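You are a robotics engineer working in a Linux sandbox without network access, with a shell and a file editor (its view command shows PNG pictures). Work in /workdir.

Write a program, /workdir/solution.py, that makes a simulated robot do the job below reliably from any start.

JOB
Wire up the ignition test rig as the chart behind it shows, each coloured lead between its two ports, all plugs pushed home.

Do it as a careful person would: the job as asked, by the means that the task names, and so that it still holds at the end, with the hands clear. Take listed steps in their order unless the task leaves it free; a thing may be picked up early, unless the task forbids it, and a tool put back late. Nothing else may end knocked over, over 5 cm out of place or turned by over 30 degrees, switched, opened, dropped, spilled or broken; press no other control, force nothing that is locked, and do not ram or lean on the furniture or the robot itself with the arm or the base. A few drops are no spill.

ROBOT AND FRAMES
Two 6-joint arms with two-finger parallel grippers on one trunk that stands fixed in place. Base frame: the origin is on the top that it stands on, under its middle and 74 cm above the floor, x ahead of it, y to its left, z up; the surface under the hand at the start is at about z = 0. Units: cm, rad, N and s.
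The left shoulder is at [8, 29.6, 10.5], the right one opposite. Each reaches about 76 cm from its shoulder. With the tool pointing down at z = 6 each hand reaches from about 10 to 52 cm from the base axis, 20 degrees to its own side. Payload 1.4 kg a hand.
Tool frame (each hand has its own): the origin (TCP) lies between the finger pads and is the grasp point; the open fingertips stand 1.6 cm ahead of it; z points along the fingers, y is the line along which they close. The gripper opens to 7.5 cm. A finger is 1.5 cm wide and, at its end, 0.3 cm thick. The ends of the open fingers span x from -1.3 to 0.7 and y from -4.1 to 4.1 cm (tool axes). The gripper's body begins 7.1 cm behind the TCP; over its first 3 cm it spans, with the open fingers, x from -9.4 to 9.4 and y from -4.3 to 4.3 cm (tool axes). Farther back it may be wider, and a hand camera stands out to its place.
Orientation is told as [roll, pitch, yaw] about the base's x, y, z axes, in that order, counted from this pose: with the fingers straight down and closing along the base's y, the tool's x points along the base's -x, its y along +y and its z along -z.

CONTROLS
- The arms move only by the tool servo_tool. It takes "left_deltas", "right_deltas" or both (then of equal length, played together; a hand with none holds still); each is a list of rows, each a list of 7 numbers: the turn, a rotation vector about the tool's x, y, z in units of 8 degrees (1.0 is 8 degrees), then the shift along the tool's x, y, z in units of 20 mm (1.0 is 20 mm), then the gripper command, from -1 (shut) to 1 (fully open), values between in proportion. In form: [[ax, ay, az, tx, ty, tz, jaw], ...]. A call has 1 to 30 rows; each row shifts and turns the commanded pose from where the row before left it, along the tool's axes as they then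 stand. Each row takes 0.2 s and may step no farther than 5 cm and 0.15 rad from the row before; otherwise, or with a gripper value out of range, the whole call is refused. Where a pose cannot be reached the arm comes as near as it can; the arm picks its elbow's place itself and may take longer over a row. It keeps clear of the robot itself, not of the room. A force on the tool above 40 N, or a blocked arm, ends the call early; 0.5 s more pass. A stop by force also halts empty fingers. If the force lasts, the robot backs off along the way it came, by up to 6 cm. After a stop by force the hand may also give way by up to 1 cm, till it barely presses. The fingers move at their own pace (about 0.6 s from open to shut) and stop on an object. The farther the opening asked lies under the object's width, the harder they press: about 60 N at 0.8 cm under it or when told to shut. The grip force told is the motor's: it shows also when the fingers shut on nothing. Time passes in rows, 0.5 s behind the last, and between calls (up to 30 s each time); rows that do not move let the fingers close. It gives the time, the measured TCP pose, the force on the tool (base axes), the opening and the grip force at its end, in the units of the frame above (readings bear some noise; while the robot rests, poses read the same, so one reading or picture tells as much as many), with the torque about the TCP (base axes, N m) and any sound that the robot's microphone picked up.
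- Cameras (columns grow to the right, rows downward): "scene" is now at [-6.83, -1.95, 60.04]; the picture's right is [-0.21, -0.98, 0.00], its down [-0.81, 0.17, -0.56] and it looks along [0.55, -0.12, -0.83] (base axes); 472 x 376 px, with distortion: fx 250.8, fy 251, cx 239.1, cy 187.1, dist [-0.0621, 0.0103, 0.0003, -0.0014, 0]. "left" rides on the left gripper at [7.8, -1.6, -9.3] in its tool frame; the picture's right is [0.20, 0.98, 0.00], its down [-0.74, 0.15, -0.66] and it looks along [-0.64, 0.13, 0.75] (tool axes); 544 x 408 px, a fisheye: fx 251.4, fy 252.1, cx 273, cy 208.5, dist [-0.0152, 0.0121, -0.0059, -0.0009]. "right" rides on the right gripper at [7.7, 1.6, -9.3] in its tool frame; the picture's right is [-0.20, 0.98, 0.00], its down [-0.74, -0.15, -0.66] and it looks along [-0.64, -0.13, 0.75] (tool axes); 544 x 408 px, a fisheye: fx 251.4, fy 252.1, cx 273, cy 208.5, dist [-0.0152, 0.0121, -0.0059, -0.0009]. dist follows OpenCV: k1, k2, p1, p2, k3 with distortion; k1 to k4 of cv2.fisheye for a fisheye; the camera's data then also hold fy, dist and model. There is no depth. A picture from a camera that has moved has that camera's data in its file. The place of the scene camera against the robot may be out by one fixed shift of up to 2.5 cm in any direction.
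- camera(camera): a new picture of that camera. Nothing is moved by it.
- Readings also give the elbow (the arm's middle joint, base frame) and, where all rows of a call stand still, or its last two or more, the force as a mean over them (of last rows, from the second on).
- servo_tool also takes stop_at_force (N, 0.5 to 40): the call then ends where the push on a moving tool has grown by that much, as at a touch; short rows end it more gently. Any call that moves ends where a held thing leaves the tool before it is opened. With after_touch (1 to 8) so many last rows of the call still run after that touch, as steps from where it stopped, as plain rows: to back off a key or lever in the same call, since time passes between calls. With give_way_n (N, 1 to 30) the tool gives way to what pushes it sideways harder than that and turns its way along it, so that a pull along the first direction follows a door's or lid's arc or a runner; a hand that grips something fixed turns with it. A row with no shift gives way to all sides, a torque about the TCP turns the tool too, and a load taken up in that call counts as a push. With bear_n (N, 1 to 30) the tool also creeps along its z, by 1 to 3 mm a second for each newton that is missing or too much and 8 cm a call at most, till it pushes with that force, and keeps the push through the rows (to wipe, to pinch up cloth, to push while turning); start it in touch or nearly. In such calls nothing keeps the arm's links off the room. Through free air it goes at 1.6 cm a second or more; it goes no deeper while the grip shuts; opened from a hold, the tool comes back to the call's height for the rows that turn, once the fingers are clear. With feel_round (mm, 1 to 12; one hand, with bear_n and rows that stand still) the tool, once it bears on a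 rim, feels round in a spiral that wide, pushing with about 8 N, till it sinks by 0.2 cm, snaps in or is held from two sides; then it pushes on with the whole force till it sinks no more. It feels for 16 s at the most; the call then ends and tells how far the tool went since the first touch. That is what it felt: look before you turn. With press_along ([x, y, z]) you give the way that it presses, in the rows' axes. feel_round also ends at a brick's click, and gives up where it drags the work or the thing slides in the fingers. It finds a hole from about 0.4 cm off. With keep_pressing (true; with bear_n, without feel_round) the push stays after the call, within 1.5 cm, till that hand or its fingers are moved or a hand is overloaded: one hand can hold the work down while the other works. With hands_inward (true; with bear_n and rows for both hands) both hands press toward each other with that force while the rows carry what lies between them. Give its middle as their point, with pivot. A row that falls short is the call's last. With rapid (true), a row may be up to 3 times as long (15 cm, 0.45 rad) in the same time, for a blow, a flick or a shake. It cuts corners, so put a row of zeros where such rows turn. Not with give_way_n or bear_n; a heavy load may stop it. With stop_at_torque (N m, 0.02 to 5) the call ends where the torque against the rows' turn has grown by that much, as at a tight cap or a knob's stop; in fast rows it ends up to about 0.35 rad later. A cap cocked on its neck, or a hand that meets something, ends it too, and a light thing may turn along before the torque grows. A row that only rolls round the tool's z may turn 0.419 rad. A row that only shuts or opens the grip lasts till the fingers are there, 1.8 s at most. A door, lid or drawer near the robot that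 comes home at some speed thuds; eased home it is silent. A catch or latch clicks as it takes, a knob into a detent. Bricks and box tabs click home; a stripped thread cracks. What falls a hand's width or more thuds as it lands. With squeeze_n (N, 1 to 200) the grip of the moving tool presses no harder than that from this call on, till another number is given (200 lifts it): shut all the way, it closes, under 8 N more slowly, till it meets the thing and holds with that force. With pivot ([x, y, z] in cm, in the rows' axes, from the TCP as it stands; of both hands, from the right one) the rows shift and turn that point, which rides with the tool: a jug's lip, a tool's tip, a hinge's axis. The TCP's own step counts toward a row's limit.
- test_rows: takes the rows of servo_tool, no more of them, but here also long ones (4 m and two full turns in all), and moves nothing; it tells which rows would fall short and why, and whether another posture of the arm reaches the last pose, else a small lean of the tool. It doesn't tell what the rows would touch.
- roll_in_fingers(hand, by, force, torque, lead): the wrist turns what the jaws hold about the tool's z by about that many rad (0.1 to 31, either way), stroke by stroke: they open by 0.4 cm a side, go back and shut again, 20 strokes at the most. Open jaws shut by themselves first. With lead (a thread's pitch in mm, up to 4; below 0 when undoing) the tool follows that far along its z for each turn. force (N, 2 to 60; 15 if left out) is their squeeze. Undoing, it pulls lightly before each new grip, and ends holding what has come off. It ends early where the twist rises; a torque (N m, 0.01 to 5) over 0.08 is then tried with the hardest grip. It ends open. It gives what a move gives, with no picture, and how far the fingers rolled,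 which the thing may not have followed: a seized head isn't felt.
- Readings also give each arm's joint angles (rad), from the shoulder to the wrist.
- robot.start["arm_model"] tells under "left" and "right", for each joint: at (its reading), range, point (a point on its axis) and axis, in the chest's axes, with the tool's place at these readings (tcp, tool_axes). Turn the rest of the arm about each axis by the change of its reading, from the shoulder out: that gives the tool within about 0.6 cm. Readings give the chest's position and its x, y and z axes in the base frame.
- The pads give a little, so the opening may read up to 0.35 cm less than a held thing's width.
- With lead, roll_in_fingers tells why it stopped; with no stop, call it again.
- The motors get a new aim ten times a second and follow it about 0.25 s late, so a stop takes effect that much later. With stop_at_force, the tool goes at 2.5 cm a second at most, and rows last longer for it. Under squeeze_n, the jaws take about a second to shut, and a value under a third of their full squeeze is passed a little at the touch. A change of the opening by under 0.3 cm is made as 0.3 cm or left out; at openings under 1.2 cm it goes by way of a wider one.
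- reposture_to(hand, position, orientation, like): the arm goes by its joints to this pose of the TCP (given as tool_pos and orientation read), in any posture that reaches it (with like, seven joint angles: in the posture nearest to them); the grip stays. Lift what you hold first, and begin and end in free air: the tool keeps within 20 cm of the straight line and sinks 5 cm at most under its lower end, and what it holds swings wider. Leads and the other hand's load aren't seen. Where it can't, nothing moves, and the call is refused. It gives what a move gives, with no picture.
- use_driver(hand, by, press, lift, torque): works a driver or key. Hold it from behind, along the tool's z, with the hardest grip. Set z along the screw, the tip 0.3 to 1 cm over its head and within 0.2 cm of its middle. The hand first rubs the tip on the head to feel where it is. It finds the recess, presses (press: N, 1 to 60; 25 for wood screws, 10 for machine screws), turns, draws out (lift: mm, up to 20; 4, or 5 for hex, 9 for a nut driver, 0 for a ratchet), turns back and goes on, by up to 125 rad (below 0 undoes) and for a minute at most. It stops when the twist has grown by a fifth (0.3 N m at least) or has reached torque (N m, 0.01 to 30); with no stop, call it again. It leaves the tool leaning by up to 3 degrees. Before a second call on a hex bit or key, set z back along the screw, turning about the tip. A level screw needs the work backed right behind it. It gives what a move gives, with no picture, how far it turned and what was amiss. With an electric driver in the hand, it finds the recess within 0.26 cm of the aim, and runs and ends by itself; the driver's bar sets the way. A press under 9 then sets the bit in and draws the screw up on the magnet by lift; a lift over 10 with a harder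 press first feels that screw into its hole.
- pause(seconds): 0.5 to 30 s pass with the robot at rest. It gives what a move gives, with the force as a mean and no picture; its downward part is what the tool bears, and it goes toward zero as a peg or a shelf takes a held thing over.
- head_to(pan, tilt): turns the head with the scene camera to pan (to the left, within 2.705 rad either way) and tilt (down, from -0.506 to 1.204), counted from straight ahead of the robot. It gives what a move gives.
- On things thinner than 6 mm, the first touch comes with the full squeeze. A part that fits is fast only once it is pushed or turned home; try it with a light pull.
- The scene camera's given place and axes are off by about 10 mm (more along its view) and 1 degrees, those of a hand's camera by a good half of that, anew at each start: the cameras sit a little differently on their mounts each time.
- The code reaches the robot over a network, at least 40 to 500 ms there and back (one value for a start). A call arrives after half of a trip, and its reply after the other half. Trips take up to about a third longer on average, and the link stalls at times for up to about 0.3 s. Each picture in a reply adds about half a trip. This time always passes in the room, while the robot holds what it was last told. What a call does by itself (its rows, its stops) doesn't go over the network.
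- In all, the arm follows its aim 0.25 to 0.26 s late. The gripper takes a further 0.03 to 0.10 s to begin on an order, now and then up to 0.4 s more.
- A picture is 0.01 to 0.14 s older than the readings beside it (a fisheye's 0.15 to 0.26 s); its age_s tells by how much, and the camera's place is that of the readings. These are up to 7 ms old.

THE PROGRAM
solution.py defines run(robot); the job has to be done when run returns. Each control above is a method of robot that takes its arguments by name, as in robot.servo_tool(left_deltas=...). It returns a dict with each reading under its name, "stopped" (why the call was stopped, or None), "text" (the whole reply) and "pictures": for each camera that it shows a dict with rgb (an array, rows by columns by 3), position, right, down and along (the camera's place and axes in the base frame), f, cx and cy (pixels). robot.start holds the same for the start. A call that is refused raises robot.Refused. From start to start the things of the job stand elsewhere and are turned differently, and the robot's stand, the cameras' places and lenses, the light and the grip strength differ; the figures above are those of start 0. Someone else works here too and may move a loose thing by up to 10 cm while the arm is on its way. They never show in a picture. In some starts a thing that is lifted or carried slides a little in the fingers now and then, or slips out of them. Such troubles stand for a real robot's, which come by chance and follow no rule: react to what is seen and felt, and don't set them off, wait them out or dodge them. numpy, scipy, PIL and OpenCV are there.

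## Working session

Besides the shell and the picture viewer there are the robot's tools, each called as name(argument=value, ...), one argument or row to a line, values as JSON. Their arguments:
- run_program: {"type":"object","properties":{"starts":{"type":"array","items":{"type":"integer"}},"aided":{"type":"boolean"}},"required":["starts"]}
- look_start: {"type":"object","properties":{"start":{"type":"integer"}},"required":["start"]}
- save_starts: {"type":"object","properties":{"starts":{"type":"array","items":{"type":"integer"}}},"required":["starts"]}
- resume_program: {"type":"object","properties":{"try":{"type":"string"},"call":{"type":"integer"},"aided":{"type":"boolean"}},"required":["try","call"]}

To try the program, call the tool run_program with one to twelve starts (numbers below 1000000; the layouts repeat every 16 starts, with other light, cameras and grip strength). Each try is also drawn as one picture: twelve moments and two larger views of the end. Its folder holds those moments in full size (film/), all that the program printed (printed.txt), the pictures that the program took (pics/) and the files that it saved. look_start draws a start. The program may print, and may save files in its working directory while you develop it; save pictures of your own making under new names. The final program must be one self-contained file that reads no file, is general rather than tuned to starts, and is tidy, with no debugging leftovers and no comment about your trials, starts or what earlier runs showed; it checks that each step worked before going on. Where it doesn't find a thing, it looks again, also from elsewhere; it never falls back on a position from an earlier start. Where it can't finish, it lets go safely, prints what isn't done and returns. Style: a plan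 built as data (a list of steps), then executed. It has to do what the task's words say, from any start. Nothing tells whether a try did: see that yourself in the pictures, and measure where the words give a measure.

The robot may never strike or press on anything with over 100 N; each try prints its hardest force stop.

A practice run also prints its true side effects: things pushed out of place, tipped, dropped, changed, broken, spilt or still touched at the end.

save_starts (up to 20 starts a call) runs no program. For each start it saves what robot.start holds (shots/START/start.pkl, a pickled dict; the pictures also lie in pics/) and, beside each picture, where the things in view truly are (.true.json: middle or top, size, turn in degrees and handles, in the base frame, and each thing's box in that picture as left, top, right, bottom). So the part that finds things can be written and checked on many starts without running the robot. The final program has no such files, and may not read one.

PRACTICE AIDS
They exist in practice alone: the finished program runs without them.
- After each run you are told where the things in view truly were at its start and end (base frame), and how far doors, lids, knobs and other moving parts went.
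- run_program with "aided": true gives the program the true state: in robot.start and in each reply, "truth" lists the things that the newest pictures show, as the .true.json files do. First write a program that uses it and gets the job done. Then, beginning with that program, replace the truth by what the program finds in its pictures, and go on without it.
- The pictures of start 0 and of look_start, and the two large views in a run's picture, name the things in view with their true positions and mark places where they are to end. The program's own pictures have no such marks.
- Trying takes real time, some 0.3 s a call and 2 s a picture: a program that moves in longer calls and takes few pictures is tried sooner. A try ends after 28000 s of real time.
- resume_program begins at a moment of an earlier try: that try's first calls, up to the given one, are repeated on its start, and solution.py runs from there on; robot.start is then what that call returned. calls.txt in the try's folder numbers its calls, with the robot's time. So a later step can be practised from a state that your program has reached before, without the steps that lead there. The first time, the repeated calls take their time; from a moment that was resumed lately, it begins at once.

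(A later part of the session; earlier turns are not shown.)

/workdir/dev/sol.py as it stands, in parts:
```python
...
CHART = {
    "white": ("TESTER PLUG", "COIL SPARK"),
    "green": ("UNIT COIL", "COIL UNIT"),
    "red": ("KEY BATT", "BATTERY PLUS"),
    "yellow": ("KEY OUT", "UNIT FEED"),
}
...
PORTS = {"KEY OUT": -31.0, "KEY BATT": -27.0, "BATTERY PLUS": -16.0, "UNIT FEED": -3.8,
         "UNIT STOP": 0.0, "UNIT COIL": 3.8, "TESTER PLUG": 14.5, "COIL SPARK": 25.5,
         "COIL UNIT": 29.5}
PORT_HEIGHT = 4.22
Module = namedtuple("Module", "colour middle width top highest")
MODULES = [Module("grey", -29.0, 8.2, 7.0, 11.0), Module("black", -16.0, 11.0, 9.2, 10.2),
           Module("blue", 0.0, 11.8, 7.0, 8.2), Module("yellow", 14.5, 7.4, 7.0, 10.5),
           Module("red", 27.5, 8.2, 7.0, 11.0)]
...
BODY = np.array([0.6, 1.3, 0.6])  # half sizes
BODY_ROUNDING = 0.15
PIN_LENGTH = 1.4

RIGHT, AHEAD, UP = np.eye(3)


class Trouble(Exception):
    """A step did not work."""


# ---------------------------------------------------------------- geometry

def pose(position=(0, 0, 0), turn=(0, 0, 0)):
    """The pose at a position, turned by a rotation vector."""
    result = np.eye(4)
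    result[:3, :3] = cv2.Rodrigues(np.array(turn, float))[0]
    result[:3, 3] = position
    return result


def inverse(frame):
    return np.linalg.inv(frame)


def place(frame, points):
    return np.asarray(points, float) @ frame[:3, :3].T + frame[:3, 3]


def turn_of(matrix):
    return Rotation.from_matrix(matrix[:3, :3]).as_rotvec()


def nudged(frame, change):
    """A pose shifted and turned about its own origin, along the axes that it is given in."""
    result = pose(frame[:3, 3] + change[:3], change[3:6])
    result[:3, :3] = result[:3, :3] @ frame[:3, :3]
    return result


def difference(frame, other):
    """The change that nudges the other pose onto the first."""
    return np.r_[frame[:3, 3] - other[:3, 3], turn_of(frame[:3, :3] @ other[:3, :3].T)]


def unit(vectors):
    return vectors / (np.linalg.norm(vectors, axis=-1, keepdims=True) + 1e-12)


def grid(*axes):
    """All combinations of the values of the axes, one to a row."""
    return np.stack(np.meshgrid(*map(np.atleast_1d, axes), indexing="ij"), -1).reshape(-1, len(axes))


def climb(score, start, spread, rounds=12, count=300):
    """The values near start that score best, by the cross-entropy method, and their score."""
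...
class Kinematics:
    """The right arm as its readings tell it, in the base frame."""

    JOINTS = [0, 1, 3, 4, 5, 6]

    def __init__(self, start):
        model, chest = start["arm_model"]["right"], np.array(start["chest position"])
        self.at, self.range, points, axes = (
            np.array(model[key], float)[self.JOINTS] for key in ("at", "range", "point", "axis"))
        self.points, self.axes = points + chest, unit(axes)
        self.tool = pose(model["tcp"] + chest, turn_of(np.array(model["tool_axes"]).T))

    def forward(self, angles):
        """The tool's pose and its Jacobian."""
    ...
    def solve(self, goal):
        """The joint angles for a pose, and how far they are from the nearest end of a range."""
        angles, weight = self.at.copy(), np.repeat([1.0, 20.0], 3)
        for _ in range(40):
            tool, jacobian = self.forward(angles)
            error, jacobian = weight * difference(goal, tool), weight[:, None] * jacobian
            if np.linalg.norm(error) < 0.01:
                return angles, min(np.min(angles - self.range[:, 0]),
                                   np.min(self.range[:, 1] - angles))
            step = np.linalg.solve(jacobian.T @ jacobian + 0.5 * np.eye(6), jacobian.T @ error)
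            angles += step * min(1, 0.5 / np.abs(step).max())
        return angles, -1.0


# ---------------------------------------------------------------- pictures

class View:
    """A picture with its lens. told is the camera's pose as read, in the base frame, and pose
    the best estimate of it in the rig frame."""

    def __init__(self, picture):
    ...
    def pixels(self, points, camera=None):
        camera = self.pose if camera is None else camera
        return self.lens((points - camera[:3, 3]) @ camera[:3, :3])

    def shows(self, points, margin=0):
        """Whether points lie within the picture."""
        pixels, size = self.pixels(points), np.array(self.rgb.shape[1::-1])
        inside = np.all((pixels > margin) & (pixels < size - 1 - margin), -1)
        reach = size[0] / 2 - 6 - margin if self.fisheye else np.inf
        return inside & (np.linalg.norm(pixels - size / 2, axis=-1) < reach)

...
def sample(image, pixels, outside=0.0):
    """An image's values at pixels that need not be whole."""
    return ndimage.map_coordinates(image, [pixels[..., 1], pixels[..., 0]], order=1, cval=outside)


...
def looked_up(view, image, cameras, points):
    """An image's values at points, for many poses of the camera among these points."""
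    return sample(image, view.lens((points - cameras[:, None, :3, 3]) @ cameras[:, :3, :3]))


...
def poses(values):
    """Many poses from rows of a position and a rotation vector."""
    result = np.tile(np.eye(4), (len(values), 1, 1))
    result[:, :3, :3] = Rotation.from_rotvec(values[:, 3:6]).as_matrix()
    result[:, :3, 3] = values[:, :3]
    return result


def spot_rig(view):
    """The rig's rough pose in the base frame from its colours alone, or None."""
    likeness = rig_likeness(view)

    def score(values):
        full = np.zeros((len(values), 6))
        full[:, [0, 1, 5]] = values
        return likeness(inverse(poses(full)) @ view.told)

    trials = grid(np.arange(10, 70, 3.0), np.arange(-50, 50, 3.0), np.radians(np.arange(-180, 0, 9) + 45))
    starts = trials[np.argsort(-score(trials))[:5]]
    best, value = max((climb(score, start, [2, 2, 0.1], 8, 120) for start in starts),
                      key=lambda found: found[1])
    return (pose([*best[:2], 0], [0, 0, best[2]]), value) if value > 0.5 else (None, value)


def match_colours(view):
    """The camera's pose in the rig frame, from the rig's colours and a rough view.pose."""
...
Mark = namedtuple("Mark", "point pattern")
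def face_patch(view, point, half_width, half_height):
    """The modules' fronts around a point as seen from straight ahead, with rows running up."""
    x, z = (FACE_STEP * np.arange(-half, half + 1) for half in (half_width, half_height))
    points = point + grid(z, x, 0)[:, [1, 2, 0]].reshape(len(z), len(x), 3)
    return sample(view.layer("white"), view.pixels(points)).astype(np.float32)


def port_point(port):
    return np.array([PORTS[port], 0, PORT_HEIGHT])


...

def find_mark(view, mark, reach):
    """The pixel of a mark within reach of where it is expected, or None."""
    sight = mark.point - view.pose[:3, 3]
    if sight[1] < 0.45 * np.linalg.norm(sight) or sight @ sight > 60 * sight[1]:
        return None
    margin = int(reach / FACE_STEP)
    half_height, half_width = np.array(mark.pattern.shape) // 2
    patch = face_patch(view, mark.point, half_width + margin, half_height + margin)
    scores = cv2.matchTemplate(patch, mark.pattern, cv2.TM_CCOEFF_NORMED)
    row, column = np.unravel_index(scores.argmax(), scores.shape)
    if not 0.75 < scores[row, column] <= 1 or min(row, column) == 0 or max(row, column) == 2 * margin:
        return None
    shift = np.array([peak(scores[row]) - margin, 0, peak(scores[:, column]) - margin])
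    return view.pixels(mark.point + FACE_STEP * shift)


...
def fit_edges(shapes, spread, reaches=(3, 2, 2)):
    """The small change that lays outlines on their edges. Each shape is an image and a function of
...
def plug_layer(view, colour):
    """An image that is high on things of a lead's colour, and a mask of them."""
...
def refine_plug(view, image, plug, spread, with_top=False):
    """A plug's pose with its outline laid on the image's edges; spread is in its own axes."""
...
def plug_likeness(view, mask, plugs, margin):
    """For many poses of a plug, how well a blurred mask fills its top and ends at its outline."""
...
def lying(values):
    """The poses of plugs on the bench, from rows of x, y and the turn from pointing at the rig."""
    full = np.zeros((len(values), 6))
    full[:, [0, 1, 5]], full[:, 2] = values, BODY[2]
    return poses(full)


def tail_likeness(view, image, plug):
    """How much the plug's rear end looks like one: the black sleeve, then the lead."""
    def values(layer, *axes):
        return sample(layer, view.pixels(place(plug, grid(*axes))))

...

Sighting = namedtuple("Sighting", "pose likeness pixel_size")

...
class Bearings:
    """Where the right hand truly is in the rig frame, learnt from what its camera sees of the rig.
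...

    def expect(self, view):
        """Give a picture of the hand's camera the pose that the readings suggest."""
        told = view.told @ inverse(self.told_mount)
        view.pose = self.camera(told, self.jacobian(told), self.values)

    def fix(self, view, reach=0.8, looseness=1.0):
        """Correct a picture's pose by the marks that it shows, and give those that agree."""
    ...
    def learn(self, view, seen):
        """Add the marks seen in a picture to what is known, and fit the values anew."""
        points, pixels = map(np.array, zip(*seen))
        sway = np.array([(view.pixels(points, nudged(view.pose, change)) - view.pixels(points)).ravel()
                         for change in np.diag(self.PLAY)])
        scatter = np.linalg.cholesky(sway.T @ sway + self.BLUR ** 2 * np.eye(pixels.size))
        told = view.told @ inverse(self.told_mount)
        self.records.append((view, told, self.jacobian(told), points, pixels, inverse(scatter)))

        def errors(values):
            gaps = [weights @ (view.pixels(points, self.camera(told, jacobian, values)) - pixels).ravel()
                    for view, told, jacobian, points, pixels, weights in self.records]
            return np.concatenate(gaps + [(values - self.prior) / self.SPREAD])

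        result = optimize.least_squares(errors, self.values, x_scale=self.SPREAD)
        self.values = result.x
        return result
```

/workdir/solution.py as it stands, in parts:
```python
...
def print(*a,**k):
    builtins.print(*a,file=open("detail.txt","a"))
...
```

View /workdir/view/s.png

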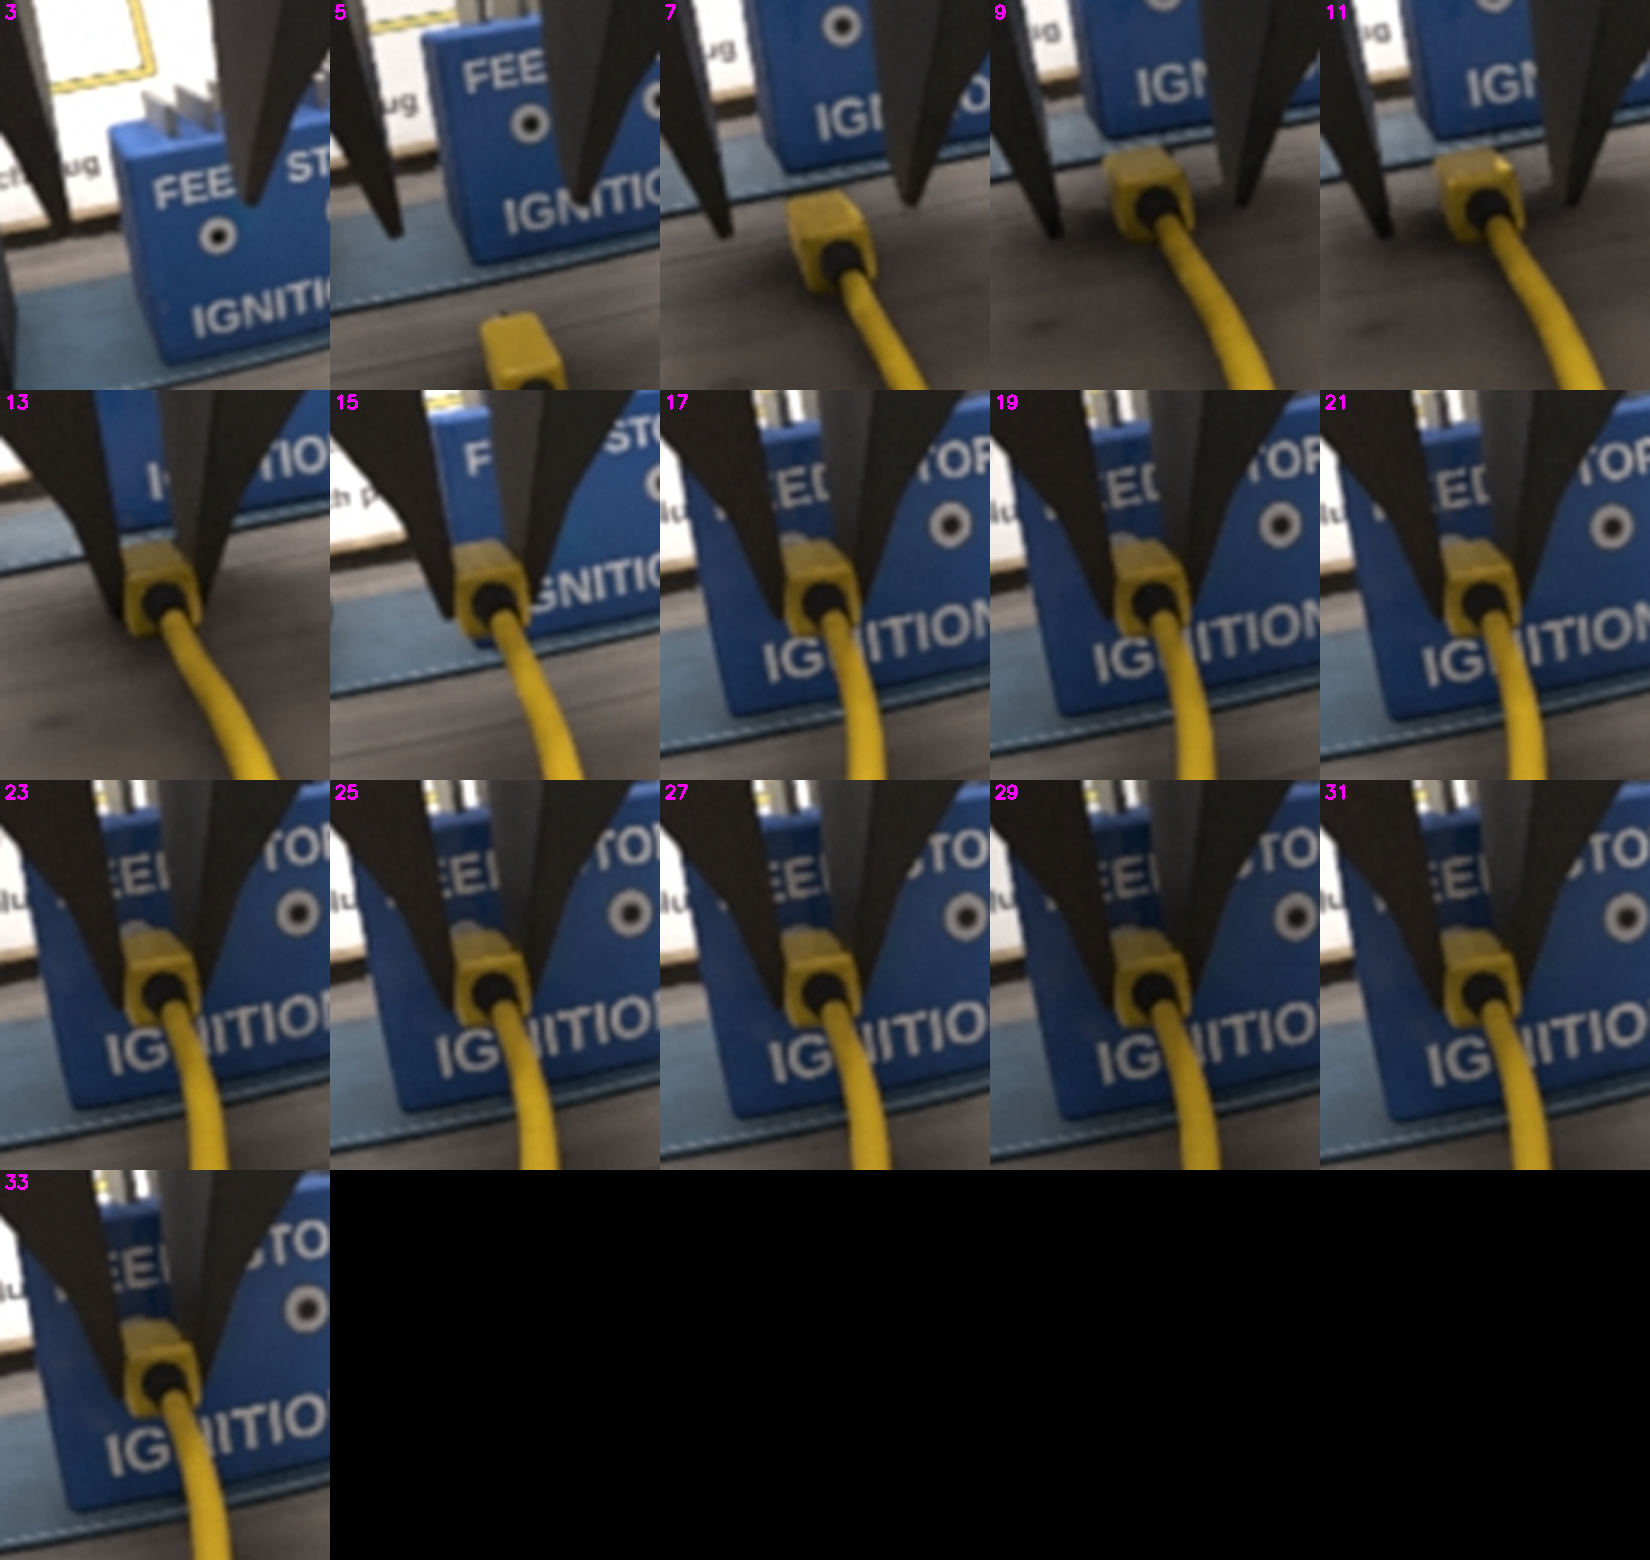

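```bash
cd /workdir/src; python3 - <<'E'
import re
a=open('a_head.py').read()
a=a.replace('''PIN_LENGTH = 1.4

''','''PIN_LENGTH = 1.4
FINGERTIP = np.array([0.5, 0, 1.6])  # the corner nearest to the camera, in the tool frame
FINGER_OUTLINES = np.array([  # wide open, as the hand's camera sees them
    [[-2.83, 3.75, -1.58], [-0.65, 3.71, 1.49], [0.5, 3.75, 1.6], [0.73, 3.93, 1.36],
     [0.84, 4.37, -1.45], [1.15, 5.51, -4.75]],
    [[-2.73, -3.74, -1.15], [-0.55, -3.74, 1.58], [0.5, -3.75, 1.6], [0.75, -3.86, 1.37],
     [1.16, -3.97, -1.78], [1.72, -4.75, -5.38]]])
WIDE, NARROW, SHUT = 7.5, 2.3, 0.0  # openings

''')
a=a.replace('''def difference(frame, other):''','''def shifted(frame, shift):
    return pose(shift) @ frame


def difference(frame, other):''')
a=a.replace('''def unit(vectors):''','''def stance(x, y, z, tilt, yaw=0, roll=0):
    """A pose of the hand with its camera behind it. From straight down the fingers are tilted
    forward, rolled about y and turned to the left, by degrees."""
    turn = Rotation.from_euler("xyz", [tilt, roll, yaw], degrees=True).as_matrix()
    return pose((x, y, z), turn_of(turn @ -np.array([AHEAD, RIGHT, UP]).T))


def unit(vectors):''')
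a=a.replace('''        angles, weight = self.at.copy(), np.repeat([1.0, 20.0], 3)''','''        angles, weight = self.at.copy(), np.repeat([1.0, 20.0], 3)''')
a=a.replace('''        return angles, -1.0
''','''        return angles, -1.0

    def pushing(self, goal, force):
        """The pose to command so that the soft joints, given way, press with a force at goal."""
        angles = self.solve(goal)[0]
        tool, jacobian = self.forward(angles)
        torques = jacobian[:3].T @ force / 100
        return nudged(goal, difference(self.forward(angles + torques / self.STIFFNESS)[0], tool))
''')
a=a.replace('''    JOINTS = [0, 1, 3, 4, 5, 6]
''','''    JOINTS = [0, 1, 3, 4, 5, 6]
    STIFFNESS = np.array([150, 150, 150, 14, 16, 16])  # N m / rad
''')
open('a_head.py','w').write(a)

b=open('b_view.py').read()
b=b.replace('''    return (pose([*best[:2], 0], [0, 0, best[2]]), value) if value > 0.5 else (None, value)''','''    note("rig", best, value)  #D
    return pose([*best[:2], 0], [0, 0, best[2]]) if value > 0.9 else None''')
b=b.replace('''def find_mark(view''','''def label_marks(view, module):
    """Pieces of the name that is printed low on a module, as marks."""
    count = int(module.width // 2.4)
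    points = grid(module.middle + 2.2 * (np.arange(count) - (count - 1) / 2), 0, LABEL_HEIGHT)
    marks = [Mark(point, face_patch(view, point, 24, 15)) for point in points if view.shows(point, 25)]
    strokes = [np.abs(np.diff(mark.pattern)).mean() for mark in marks]
    return [mark for mark, amount in zip(marks, strokes) if amount > 0.5 * max(strokes)]


def find_mark(view''')
open('b_view.py','w').write(b)
a=open('a_head.py').read()
a=a.replace('PORT_HEIGHT = 4.22\n','PORT_HEIGHT = 4.22\nLABEL_HEIGHT = 1.7\n')
open('a_head.py','w').write(a)

c=open('c_plug.py').read()
i=c.index('Sighting = namedtuple')
c=c[:i]+'''Sighting = namedtuple("Sighting", "pose pixel_size")


def spot_plugs(view, colour):
    """The plugs of a colour that lie on the bench before the rig."""
    image, mask = plug_layer(view, colour)
    x, y = np.arange(-55, 55, 0.25), np.arange(-40, -0.9, 0.25)
    points = grid(x, y, BODY[2]).reshape(len(x), len(y), 3)
    distances = np.linalg.norm(points - view.pose[:3, 3], axis=2)
    pixel_sizes = distances / view.focal[0]
    depth = cv2.distanceTransform(mask.astype(np.uint8), cv2.DIST_L2, 5)
    in_view = view.shows(points, 8) & (view.pose[2, 3] > 0.3 * distances)
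    thickness = sample(depth, view.pixels(points)) * pixel_sizes * in_view
    blobs, count = ndimage.label(thickness > 0.33 + 0.2 * pixel_sizes)
    thickest = ndimage.maximum(thickness, blobs, np.arange(count + 1))
    thickness = cv2.GaussianBlur(thickness, (0, 0), 1.5) * (blobs > 0) * (thickest[blobs] < 1.5)
    mask = cv2.GaussianBlur(mask.astype(np.float32), (0, 0), 0.7)
    found = []
    for _ in range(16):
        cell = np.unravel_index(thickness.argmax(), thickness.shape)
        if thickness[cell] <= 0:
            break
        thickness[np.linalg.norm(points - points[cell], axis=2) < 2.2] = 0

        def score(values, margin=0.15 + 0.7 * pixel_sizes[cell]):
            return plug_likeness(view, mask, lying(values), margin)

        around = np.array([-0.8, -0.4, 0, 0.4, 0.8])
        trials = grid(points[cell][0] + around, points[cell][1] + around, np.arange(12) * np.pi / 12)
        scores = score(trials)
        if scores.max() < 0.45:
            continue
        best, likeness = climb(score, trials[scores.argmax()], [0.25, 0.25, 0.15], 5, 64)
        plug = refine_plug(view, image, lying(best[None])[0], [1, 1, 0.001, 0.001, 0.001, 0.3],
                           colour == "white")
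        ways = [plug, plug @ pose(turn=(0, 0, np.pi))]
        tails = [tail_likeness(view, image, way) for way in ways]
        plug = ways[int(np.argmax(tails))]
        note("   cand", colour, plug[:2, 3], np.degrees(turn_of(plug)[2]), likeness, tails)  #D
        if (likeness > 0.7 and max(tails) > max(0.9, min(tails) + 0.4)
                and view.shows(place(plug, grid([-0.6, 0.6], [-3, 2], 0))).all()):
            found.append(Sighting(plug, pixel_sizes[cell]))
    return found


def distinct(sightings):
    """Of the sightings of each plug, the sharpest."""
    kept = []
    for sighting in sorted(sightings, key=lambda each: each.pixel_size):
        if all(np.linalg.norm(sighting.pose[:3, 3] - other.pose[:3, 3]) > 1.3 for other in kept):
            kept.append(sighting)
    return kept


def follow_plug(view, colour, guess, play, spread):
    """The pose of a plug that is held or plugged in near guess, or None. It is sought within play
    (along it, across it and in pitch) and then refined within spread."""
    layer = view.layer(colour)
    inside = place(guess, grid([-0.4, 0, 0.4], [-1.2, -0.6, 0, 0.6], [0, 0.5]))
    level = np.quantile(sample(layer, view.pixels(inside)), 0.85)
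    mask = cv2.GaussianBlur(np.clip(4 * layer / max(level, 0.1) - 1.2, 0, 1), (0, 0), 0.7)
    sleeve = grid([-0.12, 0.12], [-1.4, -1.7], 0.15)

    def moved(values):
        full = np.zeros((len(values), 6))
        full[:, 1:4] = values
        return guess @ poses(full)

    def score(values):
        plugs = moved(values)
        dark = 1 - looked_up(view, mask, inverse(plugs) @ view.pose, sleeve).mean(1)
        return (plug_likeness(view, mask, plugs, 0.17) + 0.5 * dark
                - 0.01 * np.sum(np.square(values / play), 1))

    best, likeness = climb(score, np.zeros(3), play, 8, 200)
    plug = refine_plug(view, layer, moved(best[None])[0], spread)
    e = inverse(guess) @ plug  #D
    note("   follow", colour, "level", level, "coarse", best[:2], np.degrees(best[2]), "like", likeness, "fine", e[:3, 3], np.degrees(turn_of(e)))  #D
    return plug if likeness > 1.0 else None


def find_mount(views, mount):
    """The camera's pose against the fingers, from pictures in which they are wide open."""
    points, normals = [], []
    for corners, side in zip(FINGER_OUTLINES, (-1, 1)):
        for start, end, count in zip(corners, corners[1:], (10, 3, 2, 6, 8)):
            points += list(np.linspace(start, end, 2 * count + 1)[1::2])
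            normals += [side * unit(np.cross(end - start, mount[:3, 3] - start))] * count
    points, normals, view = np.array(points), np.array(normals), views[0]
    dark = np.mean([-np.log(each.layer("bright") + 0.15) for each in views], 0)
    blurred = cv2.GaussianBlur(dark, (0, 0), 1)

    def score(shifts):
        cameras = poses(np.c_[shifts, 0 * shifts]) @ mount
        inside, outside = (looked_up(view, blurred, cameras, points + offset * normals)
                           for offset in (-0.2, 0.2))
        return np.clip(inside - outside, -0.2, 0.5).mean(1)

    trials = grid(*[np.arange(-2.25, 2.3, 0.25)] * 3)
    shift, contrast = climb(score, trials[score(trials).argmax()], [0.15] * 3, 6, 100)
    if contrast < 0.25:
        raise Trouble("the fingers are not seen")
    rough = shifted(mount, shift)

    def shape(change):
        camera = nudged(rough, change)
        return view.pixels(points, camera), view.pixels(points + 0.1 * normals, camera), np.ones(len(points))

    change = fit_edges([(dark, shape)], np.repeat([0.5, 0.008], 3), (4, 2, 2))
    note("mount", shift, contrast, change[:3], np.degrees(change[3:]))  #D
    return nudged(rough, change)
'''
open('c_plug.py','w').write(c)

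d=open('d_bear.py').read()
d=d.replace('''    def expect(self, view):''','''    def hand(self, told):
        """The hand's true pose in the rig frame for a pose of the tool as read."""
        return self.camera(told, self.jacobian(told), self.values) @ inverse(self.mount)

    def reading(self, hand):
        """The pose of the tool as read for a true pose of the hand in the rig frame."""
        told = self.rig() @ hand
        for _ in range(3):
            told = told @ inverse(self.hand(told)) @ hand
        return told

    def expect(self, view):''')
d=d.replace('''        result = optimize.least_squares(errors, self.values, x_scale=self.SPREAD)
        self.values = result.x
        return result
''','''        self.values = optimize.least_squares(errors, self.values, x_scale=self.SPREAD).x
''')
open('d_bear.py','w').write(d)
E
cat > e_hand.py <<'E'

# ---------------------------------------------------------------- the hand

def told_pose(reply):
    """The tool's pose as read, in the base frame."""
    turn = Rotation.from_euler("xyz", reply["right_orientation"]).as_matrix()
    return pose(reply["right_tool_pos"], turn_of(turn @ np.diag([-1.0, 1, -1])))


def clears_rig(hand):
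    """Whether the front of the fingers and of the gripper stays off the modules."""
    sides = [np.linspace([-0.7, side, 1.6], [-8.5, 3 * side, -7.1], 10) for side in (-1.5, 1.5)]
    x, y, z = place(hand, np.vstack(sides)).T
    return not any(np.any((np.abs(x - module.middle) < module.width / 2 + 1) & (z < module.highest + 0.5)
                          & (y > (-0.3 if z[0] < 3 else 0.3))) for module in MODULES)


class Hand:
    """The right hand, moved and watched in the rig frame."""

    TRAVEL_HEIGHT = 8.5
    CROSSING = stance(-5, -9, 11, 25)  # free on all sides, for ways that cannot be straight
    MOST_TRIM = np.repeat([0.8, 0.04], 3)  # of a command against its goal

    def __init__(self, robot, bearings):
        self.robot, self.bearings = robot, bearings
        self.told = self.command = told_pose(robot.start)
        self.asked_opening, self.opening = WIDE, robot.start["right_opening"]
        self.error = np.zeros(6)  # of the bearings, where the hand looked last
        self.snapped = False

    def where(self):
        return nudged(self.bearings.hand(self.told), self.error)

    def rows(self, commands, step):
        """The rows that lead through commanded poses in steps no longer than step."""
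        rows = []
        for start, end in zip([self.command, *commands], commands):
            change = inverse(start) @ end
            shift, turn = change[:3, 3], turn_of(change)
            count = 1 + int(max(np.linalg.norm(shift), 25 * np.linalg.norm(turn)) / step)
            for index in range(count):
                row = np.r_[turn / np.radians(8), shift @ pose(turn=turn * index / count)[:3, :3] / 2]
                rows.append([*map(float, row / count), 2 * self.asked_opening / WIDE - 1])
        return rows

    def play(self, commands, step=3.0, rest=2):
        """Run through commanded poses and rest for some rows."""
        rows = self.rows([*commands, *[commands[-1]] * rest], step)
        for first in range(0, len(rows), 30):
            reply = self.robot.servo_tool(right_deltas=rows[first:first + 30])
            self.told, self.opening = told_pose(reply), reply["right_opening"]
            self.snapped |= "heard: snap" in reply["text"]
            if reply["stopped"] or "out of reach" in reply["text"]:
                self.command = self.told
                note("STOP", [l for l in reply["text"].split("\n") if "stopped" in l or "reach" in l])  #D
                raise Trouble("the arm was stopped")
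        self.command = commands[-1]

    def set_opening(self, opening):
        self.asked_opening = opening
        self.play([self.command], rest=4)

    def reaches(self, goal):
        return clears_rig(goal) and self.bearings.arm.solve(self.bearings.reading(goal))[1] > 0.02

    def travel(self, goal, *onward):
        """Go over the things on the bench to a pose, if it and the poses onward are within reach."""
        if not all(self.reaches(each) for each in (goal, *onward)):
            return False
        leaving, arriving = (shifted(end, max(self.TRAVEL_HEIGHT - end[2, 3], 0) * UP)
                             for end in (self.where(), goal))
        for way in ([leaving, arriving, goal], [leaving, self.CROSSING, arriving, goal]):
            commands = [self.bearings.reading(each) for each in (*way, *onward)]
            rows = self.rows(commands, 7.0)
            if "every row is in reach" in self.robot.test_rows(right_deltas=rows[:30])["text"]:
                self.error = np.zeros(6)
                self.play(commands[:len(way)], 2.0 if self.asked_opening == SHUT else 3.5)
                return True
        return False

    def steer(self, goal, step=1.5):
        """Move by what is missing to a pose nearby."""
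        aim = nudged(self.bearings.hand(self.command), difference(goal, self.where()))
        trim = np.clip(difference(aim, goal) + self.error, -self.MOST_TRIM, self.MOST_TRIM)
        self.play([self.bearings.reading(nudged(goal, trim - self.error))], step)

    def settle(self, goal, tolerance, weights=(1, 1, 1)):
        """Steer till the joints' friction leaves no more than tolerance, and give what is left."""
        for _ in range(6):
            self.steer(goal)
            left = np.linalg.norm(difference(goal, self.where())[:3] * weights)
            e = difference(self.where(), goal); t = difference(self.command, self.told)  #D
            note("      settle", e[:3], np.degrees(e[3:]), "trim", t[:3])  #D
            if left < tolerance:
                break
        return left

    def picture(self):
        view = View(self.robot.camera(camera="right")["pictures"]["right"])
        self.told = view.told @ inverse(self.bearings.told_mount)
        self.bearings.expect(view)
        return view

    def look(self):
        """A picture with its pose; what it tells of the hand's place is kept."""
        view = self.picture()
        seen = self.bearings.fix(view)
        self.error = difference(view.pose @ inverse(self.bearings.mount), self.bearings.hand(self.told))
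        note("   look", len(seen), self.error[:3], np.degrees(self.error[3:]))  #D
        return view
E
cat > f_job.py <<'E'

# ---------------------------------------------------------------- the job

def grip(tilt, roll=0):
    """The hand's pose in the frame of a plug that it takes from the bench."""
    hand = stance(0, 0, 0, tilt, roll=roll)
    tip = np.array([0, -0.45, 0.06 - BODY[2] + 1.2 * abs(hand[2, 1])])
    return shifted(hand, tip - place(hand, FINGERTIP))


def between_pads(held):
    """A plug's pose in the tool frame once the pads have centred it and laid it parallel to them."""
    along = unit(held[:3, 1] * [1, 0, 1])
    return pose(held[:3, 3] * [1, 0, 1], turn_of(np.array([-AHEAD, along, np.cross(-AHEAD, along)]).T))


def at_port(port, gap, roll=0):
    """The pose of a plug in line with a port, with a gap between its body and the module."""
    return pose(port_point(port) - (BODY[1] + gap) * AHEAD, np.radians(roll) * AHEAD)


class Job:
    TRIES = 7
    SURVEY = [(9, -12, 13.5, 15), (22, -10, 13, 20, -20), (26, -7, 9, 40), (14, -7, 9, 40),
              (0, -7, 9, 40), (-4, -12, 14, 10), (-16, -7, 9, 40), (-20, -10, 14, 10, 20),
              (-27, -6, 9, 35)]
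    LOOKOUTS = [(x, y, 12, tilt) for x in (-30, -15, 0, 15, 30) for y, tilt in ((-10, 5), (-19, 0))]
    GRIPS = [(tilt, roll) for tilt in (40, 25, 10, -5) for roll in (0, -10, 10, -20, 20)]
    ROLLS = (0, 10, -10, 20)
    PROBES = 0.2 * np.array([(0, 0), (0, 0), (0, 1), (0, -1), (1, 0), (-1, 0), (0, 2), (0, -2)])
    WIGGLE = np.array([(0, -0.1), (0, -0.35), (0, 0.15), (0.4, -0.1), (-0.4, -0.1), (0, -0.1)])
    HOME_GAP = 0.25

    def __init__(self, robot):
        self.robot = robot
        self.hand = self.bearings = None
        self.held = None  # the pose of the plug in the fingers, in the tool frame
        self.connected = set()

    def find_rig(self):
        """Find the rig with the scene camera, turning the head if need be."""
        start = self.robot.start
        rig = spot_rig(View(start["pictures"]["scene"]))
        for pan in (-0.3, 0.3, -0.8, 0.8):
            if rig is None:
                self.robot.head_to(pan=pan, tilt=0.9)
                rig = spot_rig(View(self.robot.camera(camera="scene")["pictures"]["scene"]))
        if rig is None:
            raise Trouble("the rig is not seen")
        mount = inverse(told_pose(start)) @ View(start["pictures"]["right"]).told
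        self.bearings = Bearings(Kinematics(start), rig, mount)
        self.hand = Hand(self.robot, self.bearings)

    def survey(self):
        """Look along the rig to learn where it, the hand and the fingers truly are."""
        bearings, views = self.bearings, []
        for place_ in self.SURVEY:
            if not self.hand.travel(stance(*place_)):
                note("survey skip", place_)  #D
                continue
            view = self.hand.picture()
            if not views:
                view.pose = match_colours(view)
            bearings.fix(view, *((1.8, 8) if len(views) < 3 else (1.0, 3)))
            seen = bearings.fix(view, 0.6, 3)
            note("survey", place_, len(seen))  #D
            if len(seen) >= (2 if views else 4):
                bearings.learn(view, seen)
                views.append(view)
        if len(views) < 4:
            raise Trouble("the ports are not seen")
        bearings.mount = find_mount(views, bearings.mount)
        note("values", bearings.values[:2], np.degrees(bearings.values[2:9]), bearings.values[9:12], np.degrees(bearings.values[12:]))  #D
        for view in views:
            bearings.expect(view)
            bearings.fix(view)
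        for module in MODULES:
            front = np.array([module.middle, -15, 5])
            nearest = min(views, key=lambda each: np.linalg.norm(each.pose[:3, 3] - front))
            bearings.marks += label_marks(nearest, module)
        note("marks", len(bearings.marks))  #D

    def connect(self, colour, port):
        """See to it that a plug of a colour is home in a port."""
        self.connected.discard(port)
        for tries_left in range(self.TRIES, -1, -1):
            try:
                gap = self.inspect(colour, port)
                note("INSPECT", colour, port, gap)  #D
                if gap is not None and gap < self.HOME_GAP:
                    self.connected.add(port)
                    return
                if tries_left and gap is None:
                    self.pick(colour, self.find(colour, port))
                    self.press(self.enter(colour, port), 23)
                elif tries_left:
                    self.press(self.take_at_port(colour, port, gap), 32)
            except Trouble as trouble:
                note("TROUBLE", trouble)  #D
                pass
            self.let_go(colour, port)

    def inspect(self, colour, port):
        """The gap between a module and the plug in one of its ports, or None if there is no plug."""
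        self.hand.asked_opening = WIDE
        if not any(self.hand.travel(stance(PORTS[port], -6, 11, tilt, yaw))
                   for tilt, yaw in ((10, 0), (20, 0), (20, -20), (10, 20))):
            raise Trouble("the port is out of reach")
        plug = follow_plug(self.hand.look(), colour, at_port(port, 0.3), [0.4, 0.03, 0.02],
                           [0.05, 0.3, 0.03, 0.02, 0.1, 0.02])
        return None if plug is None else -plug[1, 3] - BODY[1]

    def find(self, colour, port):
        """The pose of the loose plug that lies on the port's side of its lead."""
        other, = set(CHART[colour]) - {port}
        loose, plugs = 1 if other in self.connected else 2, []
        middle = PORTS[port] if loose == 1 else (PORTS[port] + PORTS[other]) / 2
        for lookout in sorted(self.LOOKOUTS, key=lambda each: np.hypot(each[0] - middle, each[1] + 5)):
            if any(self.hand.travel(stance(*lookout, yaw)) for yaw in (0, 30, -30)):
                plugs = distinct(plugs + spot_plugs(self.hand.look(), colour))
            else:  #D
                note("lookout skip", lookout)  #D
            if len(plugs) >= loose:
                break
        if not plugs:
            raise Trouble("no plug is seen")
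        return max(plugs[:loose], key=lambda each: each.pose[0, 3] * (PORTS[port] - PORTS[other])).pose

    def pick(self, colour, plug):
        """Take a plug from the bench, at the tilt for plugging it in if the arm can."""
        hand = self.hand
        hand.asked_opening = NARROW
        for tilt, roll in self.GRIPS:
            grasp = grip(tilt, roll)
            if hand.travel(shifted(plug @ grasp, 4.5 * UP), plug @ grasp):
                break
        else:
            raise Trouble("the plug is out of reach")
        note("PICK", colour, plug[:2, 3], np.degrees(turn_of(plug)[2]), "grip", tilt, roll)  #D
        for height in (2.0, 0.0):
            near = [each.pose for each in spot_plugs(hand.look(), colour)
                    if np.linalg.norm(each.pose[:3, 3] - plug[:3, 3]) < 2 and each.pose[:3, 1] @ plug[:3, 1] > 0.9]
            if not near:
                raise Trouble("the plug is gone")
            plug = near[0]
            left = hand.settle(shifted(plug @ grasp, height * UP), 0.15)
        if left > 0.45:
            raise Trouble("something is under the fingers")
        self.close_on(plug)

    def close_on(self, plug):
        self.hand.set_opening(SHUT)
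        note("closed", self.hand.opening)  #D
        if not self.holds_plug():
            raise Trouble("the fingers did not get the plug")
        self.held = between_pads(inverse(self.hand.where()) @ plug)

    def holds_plug(self):
        return self.hand.asked_opening == SHUT and abs(self.hand.opening - 2 * BODY[0] + 0.1) < 0.25

    def watch(self, colour):
        """Look how the plug sits in the fingers now, and give its pose."""
        view = self.hand.look()
        hand = self.hand.where()
        plug = follow_plug(view, colour, hand @ between_pads(self.held), [0.15, 0.15, 0.08],
                           [0.1, 0.1, 0.1, 0.04, 0.02, 0.015])
        if plug is None or not self.holds_plug():
            raise Trouble("the plug has slipped")
        self.held = inverse(hand) @ plug
        note_plug(colour, plug, self)  #D
        return plug

    def well_held(self):
        """Whether the fingers hold the plug firmly and will stay off the module when it is home."""
        hand = inverse(self.held)
        _, along, height = place(hand, FINGERTIP)
        tilt = np.degrees(np.arctan2(hand[1, 2], -hand[2, 2]))
        note("   held", tilt, along, height)  #D
        return 34 < tilt < 56 and -1.1 < along < 0.1 and height < -0.1

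    def enter(self, colour, port):
        """Bring the pin into a port as far as it goes freely, and give the plug's proper pose."""
        hand = self.hand
        for roll in self.ROLLS:
            way = [at_port(port, gap, roll) @ inverse(self.held) for gap in (4.5, 0)]
            if self.well_held() and hand.travel(shifted(way[0], UP), way[1]):
                break
        else:
            raise Trouble("the plug cannot be put in as it is held")
        self.watch(colour)
        if not self.well_held():
            raise Trouble("the plug has slid in the fingers")
        for across, up in self.PROBES:
            def goal(gap):
                return shifted(at_port(port, gap, roll), (across, 0, up)) @ inverse(self.held)

            note("probe", across, up)  #D
            hand.steer(goal(PIN_LENGTH + 1.0))
            self.watch(colour)
            hand.settle(goal(PIN_LENGTH + 0.5), 0.08, (1, 0, 1))
            self.watch(colour)
            hand.settle(goal(PIN_LENGTH + 0.25), 0.05, (1, 0, 1))
            for gap in (PIN_LENGTH - 0.1, PIN_LENGTH - 0.5, PIN_LENGTH - 0.9):
                hand.steer(goal(gap))
                e = difference(hand.where(), goal(gap)); note("      in", gap, e[:3], np.degrees(e[3:]))  #D
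            if -self.watch(colour)[1, 3] - BODY[1] < PIN_LENGTH - 0.4:
                return at_port(port, 0, roll)
            hand.steer(goal(PIN_LENGTH + 1.0))
        raise Trouble("the pin does not find the port")

    def take_at_port(self, colour, port, gap):
        """Take hold of a plug that is not yet home, with the wrist low for a harder push."""
        hand = self.hand
        hand.asked_opening = NARROW
        for roll in self.ROLLS:
            plug = at_port(port, gap, roll)
            if hand.travel(shifted(plug @ grip(52), 3 * UP), plug @ grip(52)):
                break
        else:
            raise Trouble("the port is out of reach")
        hand.look()
        hand.settle(plug @ grip(52), 0.1)
        self.close_on(plug)
        self.watch(colour)
        return at_port(port, 0, roll)

    def press(self, home, most):
        """Push the plug in harder and harder, wiggling it, till it snaps home."""
        hand, bearings = self.hand, self.bearings
        push = bearings.rig()[:3, 1]
        hand.snapped = False

        def command(across, up, force):
            goal = home @ inverse(self.held)
            goal = shifted(goal, (across, hand.where()[1, 3] - goal[1, 3], up))
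            return bearings.arm.pushing(bearings.reading(nudged(goal, -hand.error)), force * push)

        for force in (*np.linspace(8, most, 6), most):
            seating = hand.snapped
            hand.play([command(*offset, force) for offset in self.WIGGLE for _ in range(3)], rest=0)
            e = difference(hand.where() @ self.held, home); note("   press", force, hand.snapped, e[:3], np.degrees(e[3:]), hand.opening, LAST.get("right_wrist_force"))  #D
            if seating:
                break
        hand.play([command(0, 0, 0)], 1.5)

    def let_go(self, colour, port):
        """Leave what the fingers hold in its port or on the bench, and lift the hand off it."""
        hand = self.hand
        try:
            if self.holds_plug() and (hand.where() @ self.held)[1, 3] < -BODY[1] - PIN_LENGTH + 0.3:
                self.lay_down(colour, port)
        except Trouble as trouble:
            note("TROUBLE laying", trouble)  #D
            pass
        self.held = None
        if hand.asked_opening == SHUT:
            hand.set_opening(NARROW)
        here = hand.where()
        if here[2, 3] < hand.TRAVEL_HEIGHT - 0.5:
            back = min(0, -5 - here[1, 3])
            hand.steer(shifted(here, 2 * UP))
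            hand.steer(shifted(here, (0, back, hand.TRAVEL_HEIGHT - here[2, 3])), 3)

    def lay_down(self, colour, port):
        """Lay the plug before its port, pointing at the rig, where it is easy to take."""
        hand = self.hand
        tool = inverse(self.held)
        tilt = np.clip(np.degrees(np.arctan2(tool[1, 2], -tool[2, 2])), -5, 40)
        taken = [PORTS[each] for each in self.connected]
        spots = grid(PORTS[port] + np.arange(-9, 10, 1.5), [-6.0, -8.0])
        spots = sorted(spots, key=lambda spot: abs(spot[0] - PORTS[port]) - spot[1]
                       + 20 * any(abs(spot[0] - x) < 3 for x in taken))
        for x, y in spots:
            goal = stance(x, y, 0, tilt)
            lowest = min(place(goal, FINGERTIP)[2], place(goal @ self.held, grid(0, [-1.3, 2], -0.6))[:, 2].min())
            goal = shifted(goal, (0.1 - lowest) * UP)
            if hand.travel(shifted(goal, 2 * UP), goal, pose((x, y, BODY[2])) @ grip(40)):
                note("LAY", x, y, tilt)  #D
                hand.look()
                hand.settle(goal, 0.2)
                return
        raise Trouble("there is no place to lay the plug down")

    def withdraw(self):
        self.hand.asked_opening = WIDE
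        if not self.hand.travel(stance(0, -12, 13.5, 10)):
            self.hand.steer(shifted(self.hand.where(), 3 * UP))


def make_plan():
    """The steps, each a method of Job with its arguments. The inner leads come before those that
    run round them, and each connection comes a second time, to check it and to mend it."""
    connections = [(Job.connect, colour, port) for colour, ports in CHART.items() for port in ports]
    return [(Job.find_rig,), (Job.survey,), *connections, *connections, (Job.withdraw,)]


def run(robot):
    job = Job(robot)
    try:
        for step, *arguments in make_plan():
            step(job, *arguments)
    except (Trouble, robot.Refused) as trouble:
        print("Gave up:", trouble)
    missing = [f"{colour} to {port}" for colour, ports in CHART.items() for port in ports
               if port not in job.connected]
    print("Not connected: " + ", ".join(missing) if missing else "All leads are connected.")
E
cat > ../dev/debug.py <<'E'

# ---- dev only
import pickle as _pk, traceback as _tb, time as _time
NOTES=[]; LAST={}; LOG=[]; EXTRA=[]
def _f(x):
    if isinstance(x,(float,np.floating)): return '%.2f'%x
    if isinstance(x,(np.ndarray,list)) and len(x) and isinstance(x[0],(float,np.floating)): return '['+' '.join('%.2f'%v for v in x)+']'
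    return str(x)
def note(*a): NOTES.append('%4d '%(len(LOG)-1)+' '.join(_f(x) for x in a))
def note_plug(colour,plug,job):
    rig=job.bearings.rig(); tr=[t for t in LOG[-1][2].get('truth') or [] if t['name']==colour+' plug']
    s=''
    if tr:
        c=place(plug,0.2*AHEAD); t=min(tr,key=lambda t:np.linalg.norm(place(inverse(rig),t['centre'])-c))
        s=['truth',place(inverse(rig),t['centre']),t['yaw'],t['tilt']]
    EXTRA.append((len(LOG)-1,colour,plug,job.held.copy()))
    note('   plug',plug[:3,3],np.degrees(turn_of(plug)),*s)
class _Log:
    def __init__(s,robot):
        s.r=robot; LOG.append(('start',{},robot.start)); s.start=robot.start; s.Refused=robot.Refused
    def __getattr__(s,name):
        def f(**kw):
            rep=getattr(s.r,name)(**kw); LOG.append((name,kw,rep))
            if 'right_tool_pos' in rep: LAST.update(rep)
            return rep
        return f
_run=run; _Job=Job.__init__; JOBS=[]
def _init(self,robot): _Job(self,robot); JOBS.append(self)
Job.__init__=_init
def run(robot):
    t=_time.time()
    try: _run(_Log(robot))
    except Exception: print(_tb.format_exc()[-900:])
    finally:
        print('calls',len(LOG),'pics',sum(n=='camera' for n,_,_ in LOG),'clock',LAST.get('clock'),'real %.0f'%(_time.time()-t),'troubles',sum('TROUBLE' in n for n in NOTES))
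        open('notes.txt','w').write('\n'.join(NOTES)+'\n')
        b=JOBS[0].bearings
        _pk.dump((LOG,EXTRA,b and dict(values=b.values,mount=b.mount,told_mount=b.told_mount,marks=[tuple(m) for m in b.marks])),open('log.pkl','wb'))
E
cat > ../dev/mk.sh <<'E'
#!/bin/bash
# mk.sh [dev|final] [extra file]
cd /workdir/src; cat [a-z]_*.py ../dev/debug.py $2 > /workdir/dev/sol.py
if [ "$1" = dev ]; then cp /workdir/dev/sol.py /workdir/solution.py; fi
if [ "$1" = final ]; then cat [a-z]_*.py | grep -v '#D$' > /workdir/solution.py; fi
E
cat > ../dev/x1.py <<'E'
_plan=make_plan
def make_plan(): return _plan()[:4]
Job.TRIES=2
E
cd ../dev; ./mk.sh dev /workdir/dev/x1.py; python3 -c "import sol; print(sol.stance(0,0,0,40).round(2)); print(sol.grip(40).round(2)); print(sol.between_pads(sol.inverse(sol.grip(40))).round(2), sol.inverse(sol.grip(40)).round(2))"; df -h /workdir | tail -1
```

```text
[[-0.   -1.   -0.    0.  ]
 [-0.77 -0.    0.64  0.  ]
 [-0.64  0.   -0.77  0.  ]
 [ 0.    0.    0.    1.  ]]
[[-0.   -1.   -0.    0.  ]
 [-0.77 -0.    0.64 -1.1 ]
 [-0.64  0.   -0.77  1.01]
 [ 0.    0.    0.    1.  ]]
[[ 0.   -0.77 -0.64 -0.19]
 [-1.    0.    0.    0.  ]
 [-0.    0.64 -0.77  1.48]
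 [ 0.    0.    0.    1.  ]] [[ 0.   -0.77 -0.64 -0.19]
 [-1.    0.    0.    0.  ]
 [-0.    0.64 -0.77  1.48]
 [ 0.    0.    0.    1.  ]]
/dev/vda        252G  2.4G   79G   3% /
```

run_program(
  starts=[0],
  aided=true,
)

```text
start 0: the program ran to its end; ended at 119 s after 101 calls; force stops 0; side effects: none; picture: runs/012_start0/film.png
truly, at the start (base frame, cm): red lead middle [15.0, -10.8, 0.4]; red plug middle [15.6, -1.2, 0.6], turned -58.0 degrees; red plug middle [24.1, -12.9, 0.7], turned -45.0 degrees; yellow lead middle [16.1, -11.9, 0.4]; yellow plug middle [12.3, 4.7, 0.6], turned -45.0 degrees; yellow plug middle [32.7, -15.4, 0.6], turned -46.0 degrees; green lead middle [35.4, -41.3, 0.2]; green plug middle [32.3, -24.5, 0.6], turned -47.0 degrees; green plug middle [51.9, -45.8, 0.6], turned -47.0 degrees; white lead middle [48.7, -40.1, 0.3]; white plug middle [45.3, -30.7, 0.6], turned -33.0 degrees; white plug middle [58.7, -39.5, 0.6], turned -33.0 degrees
truly, at the end (base frame, cm): red lead middle [15.0, -10.8, 0.4]; red plug middle [15.6, -1.2, 0.6], turned -58.0 degrees; red plug middle [24.1, -12.9, 0.7], turned -45.0 degrees; yellow lead middle [16.1, -11.9, 0.4]; yellow plug middle [12.3, 4.7, 0.6], turned -45.0 degrees; yellow plug middle [32.7, -15.4, 0.6], turned -46.0 degrees; green lead middle [35.4, -41.3, 0.2]; green plug middle [32.3, -24.5, 0.6], turned -47.0 degrees; green plug middle [51.9, -45.8, 0.6], turned -47.0 degrees; white lead middle [49.3, -38.7, 0.3]; white plug middle [48.3, -28.9, 0.6], turned -47.0 degrees; white plug middle [58.5, -39.3, 0.6], turned -35.0 degrees
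Not connected: white to TESTER PLUG, white to COIL SPARK, green to UNIT COIL, green to COIL UNIT, red to KEY BATT, red to BATTERY PLUS, yellow to KEY OUT, yellow to UNIT FEED
calls 102 pics 30 clock 118.5 real 103 troubles 4
```

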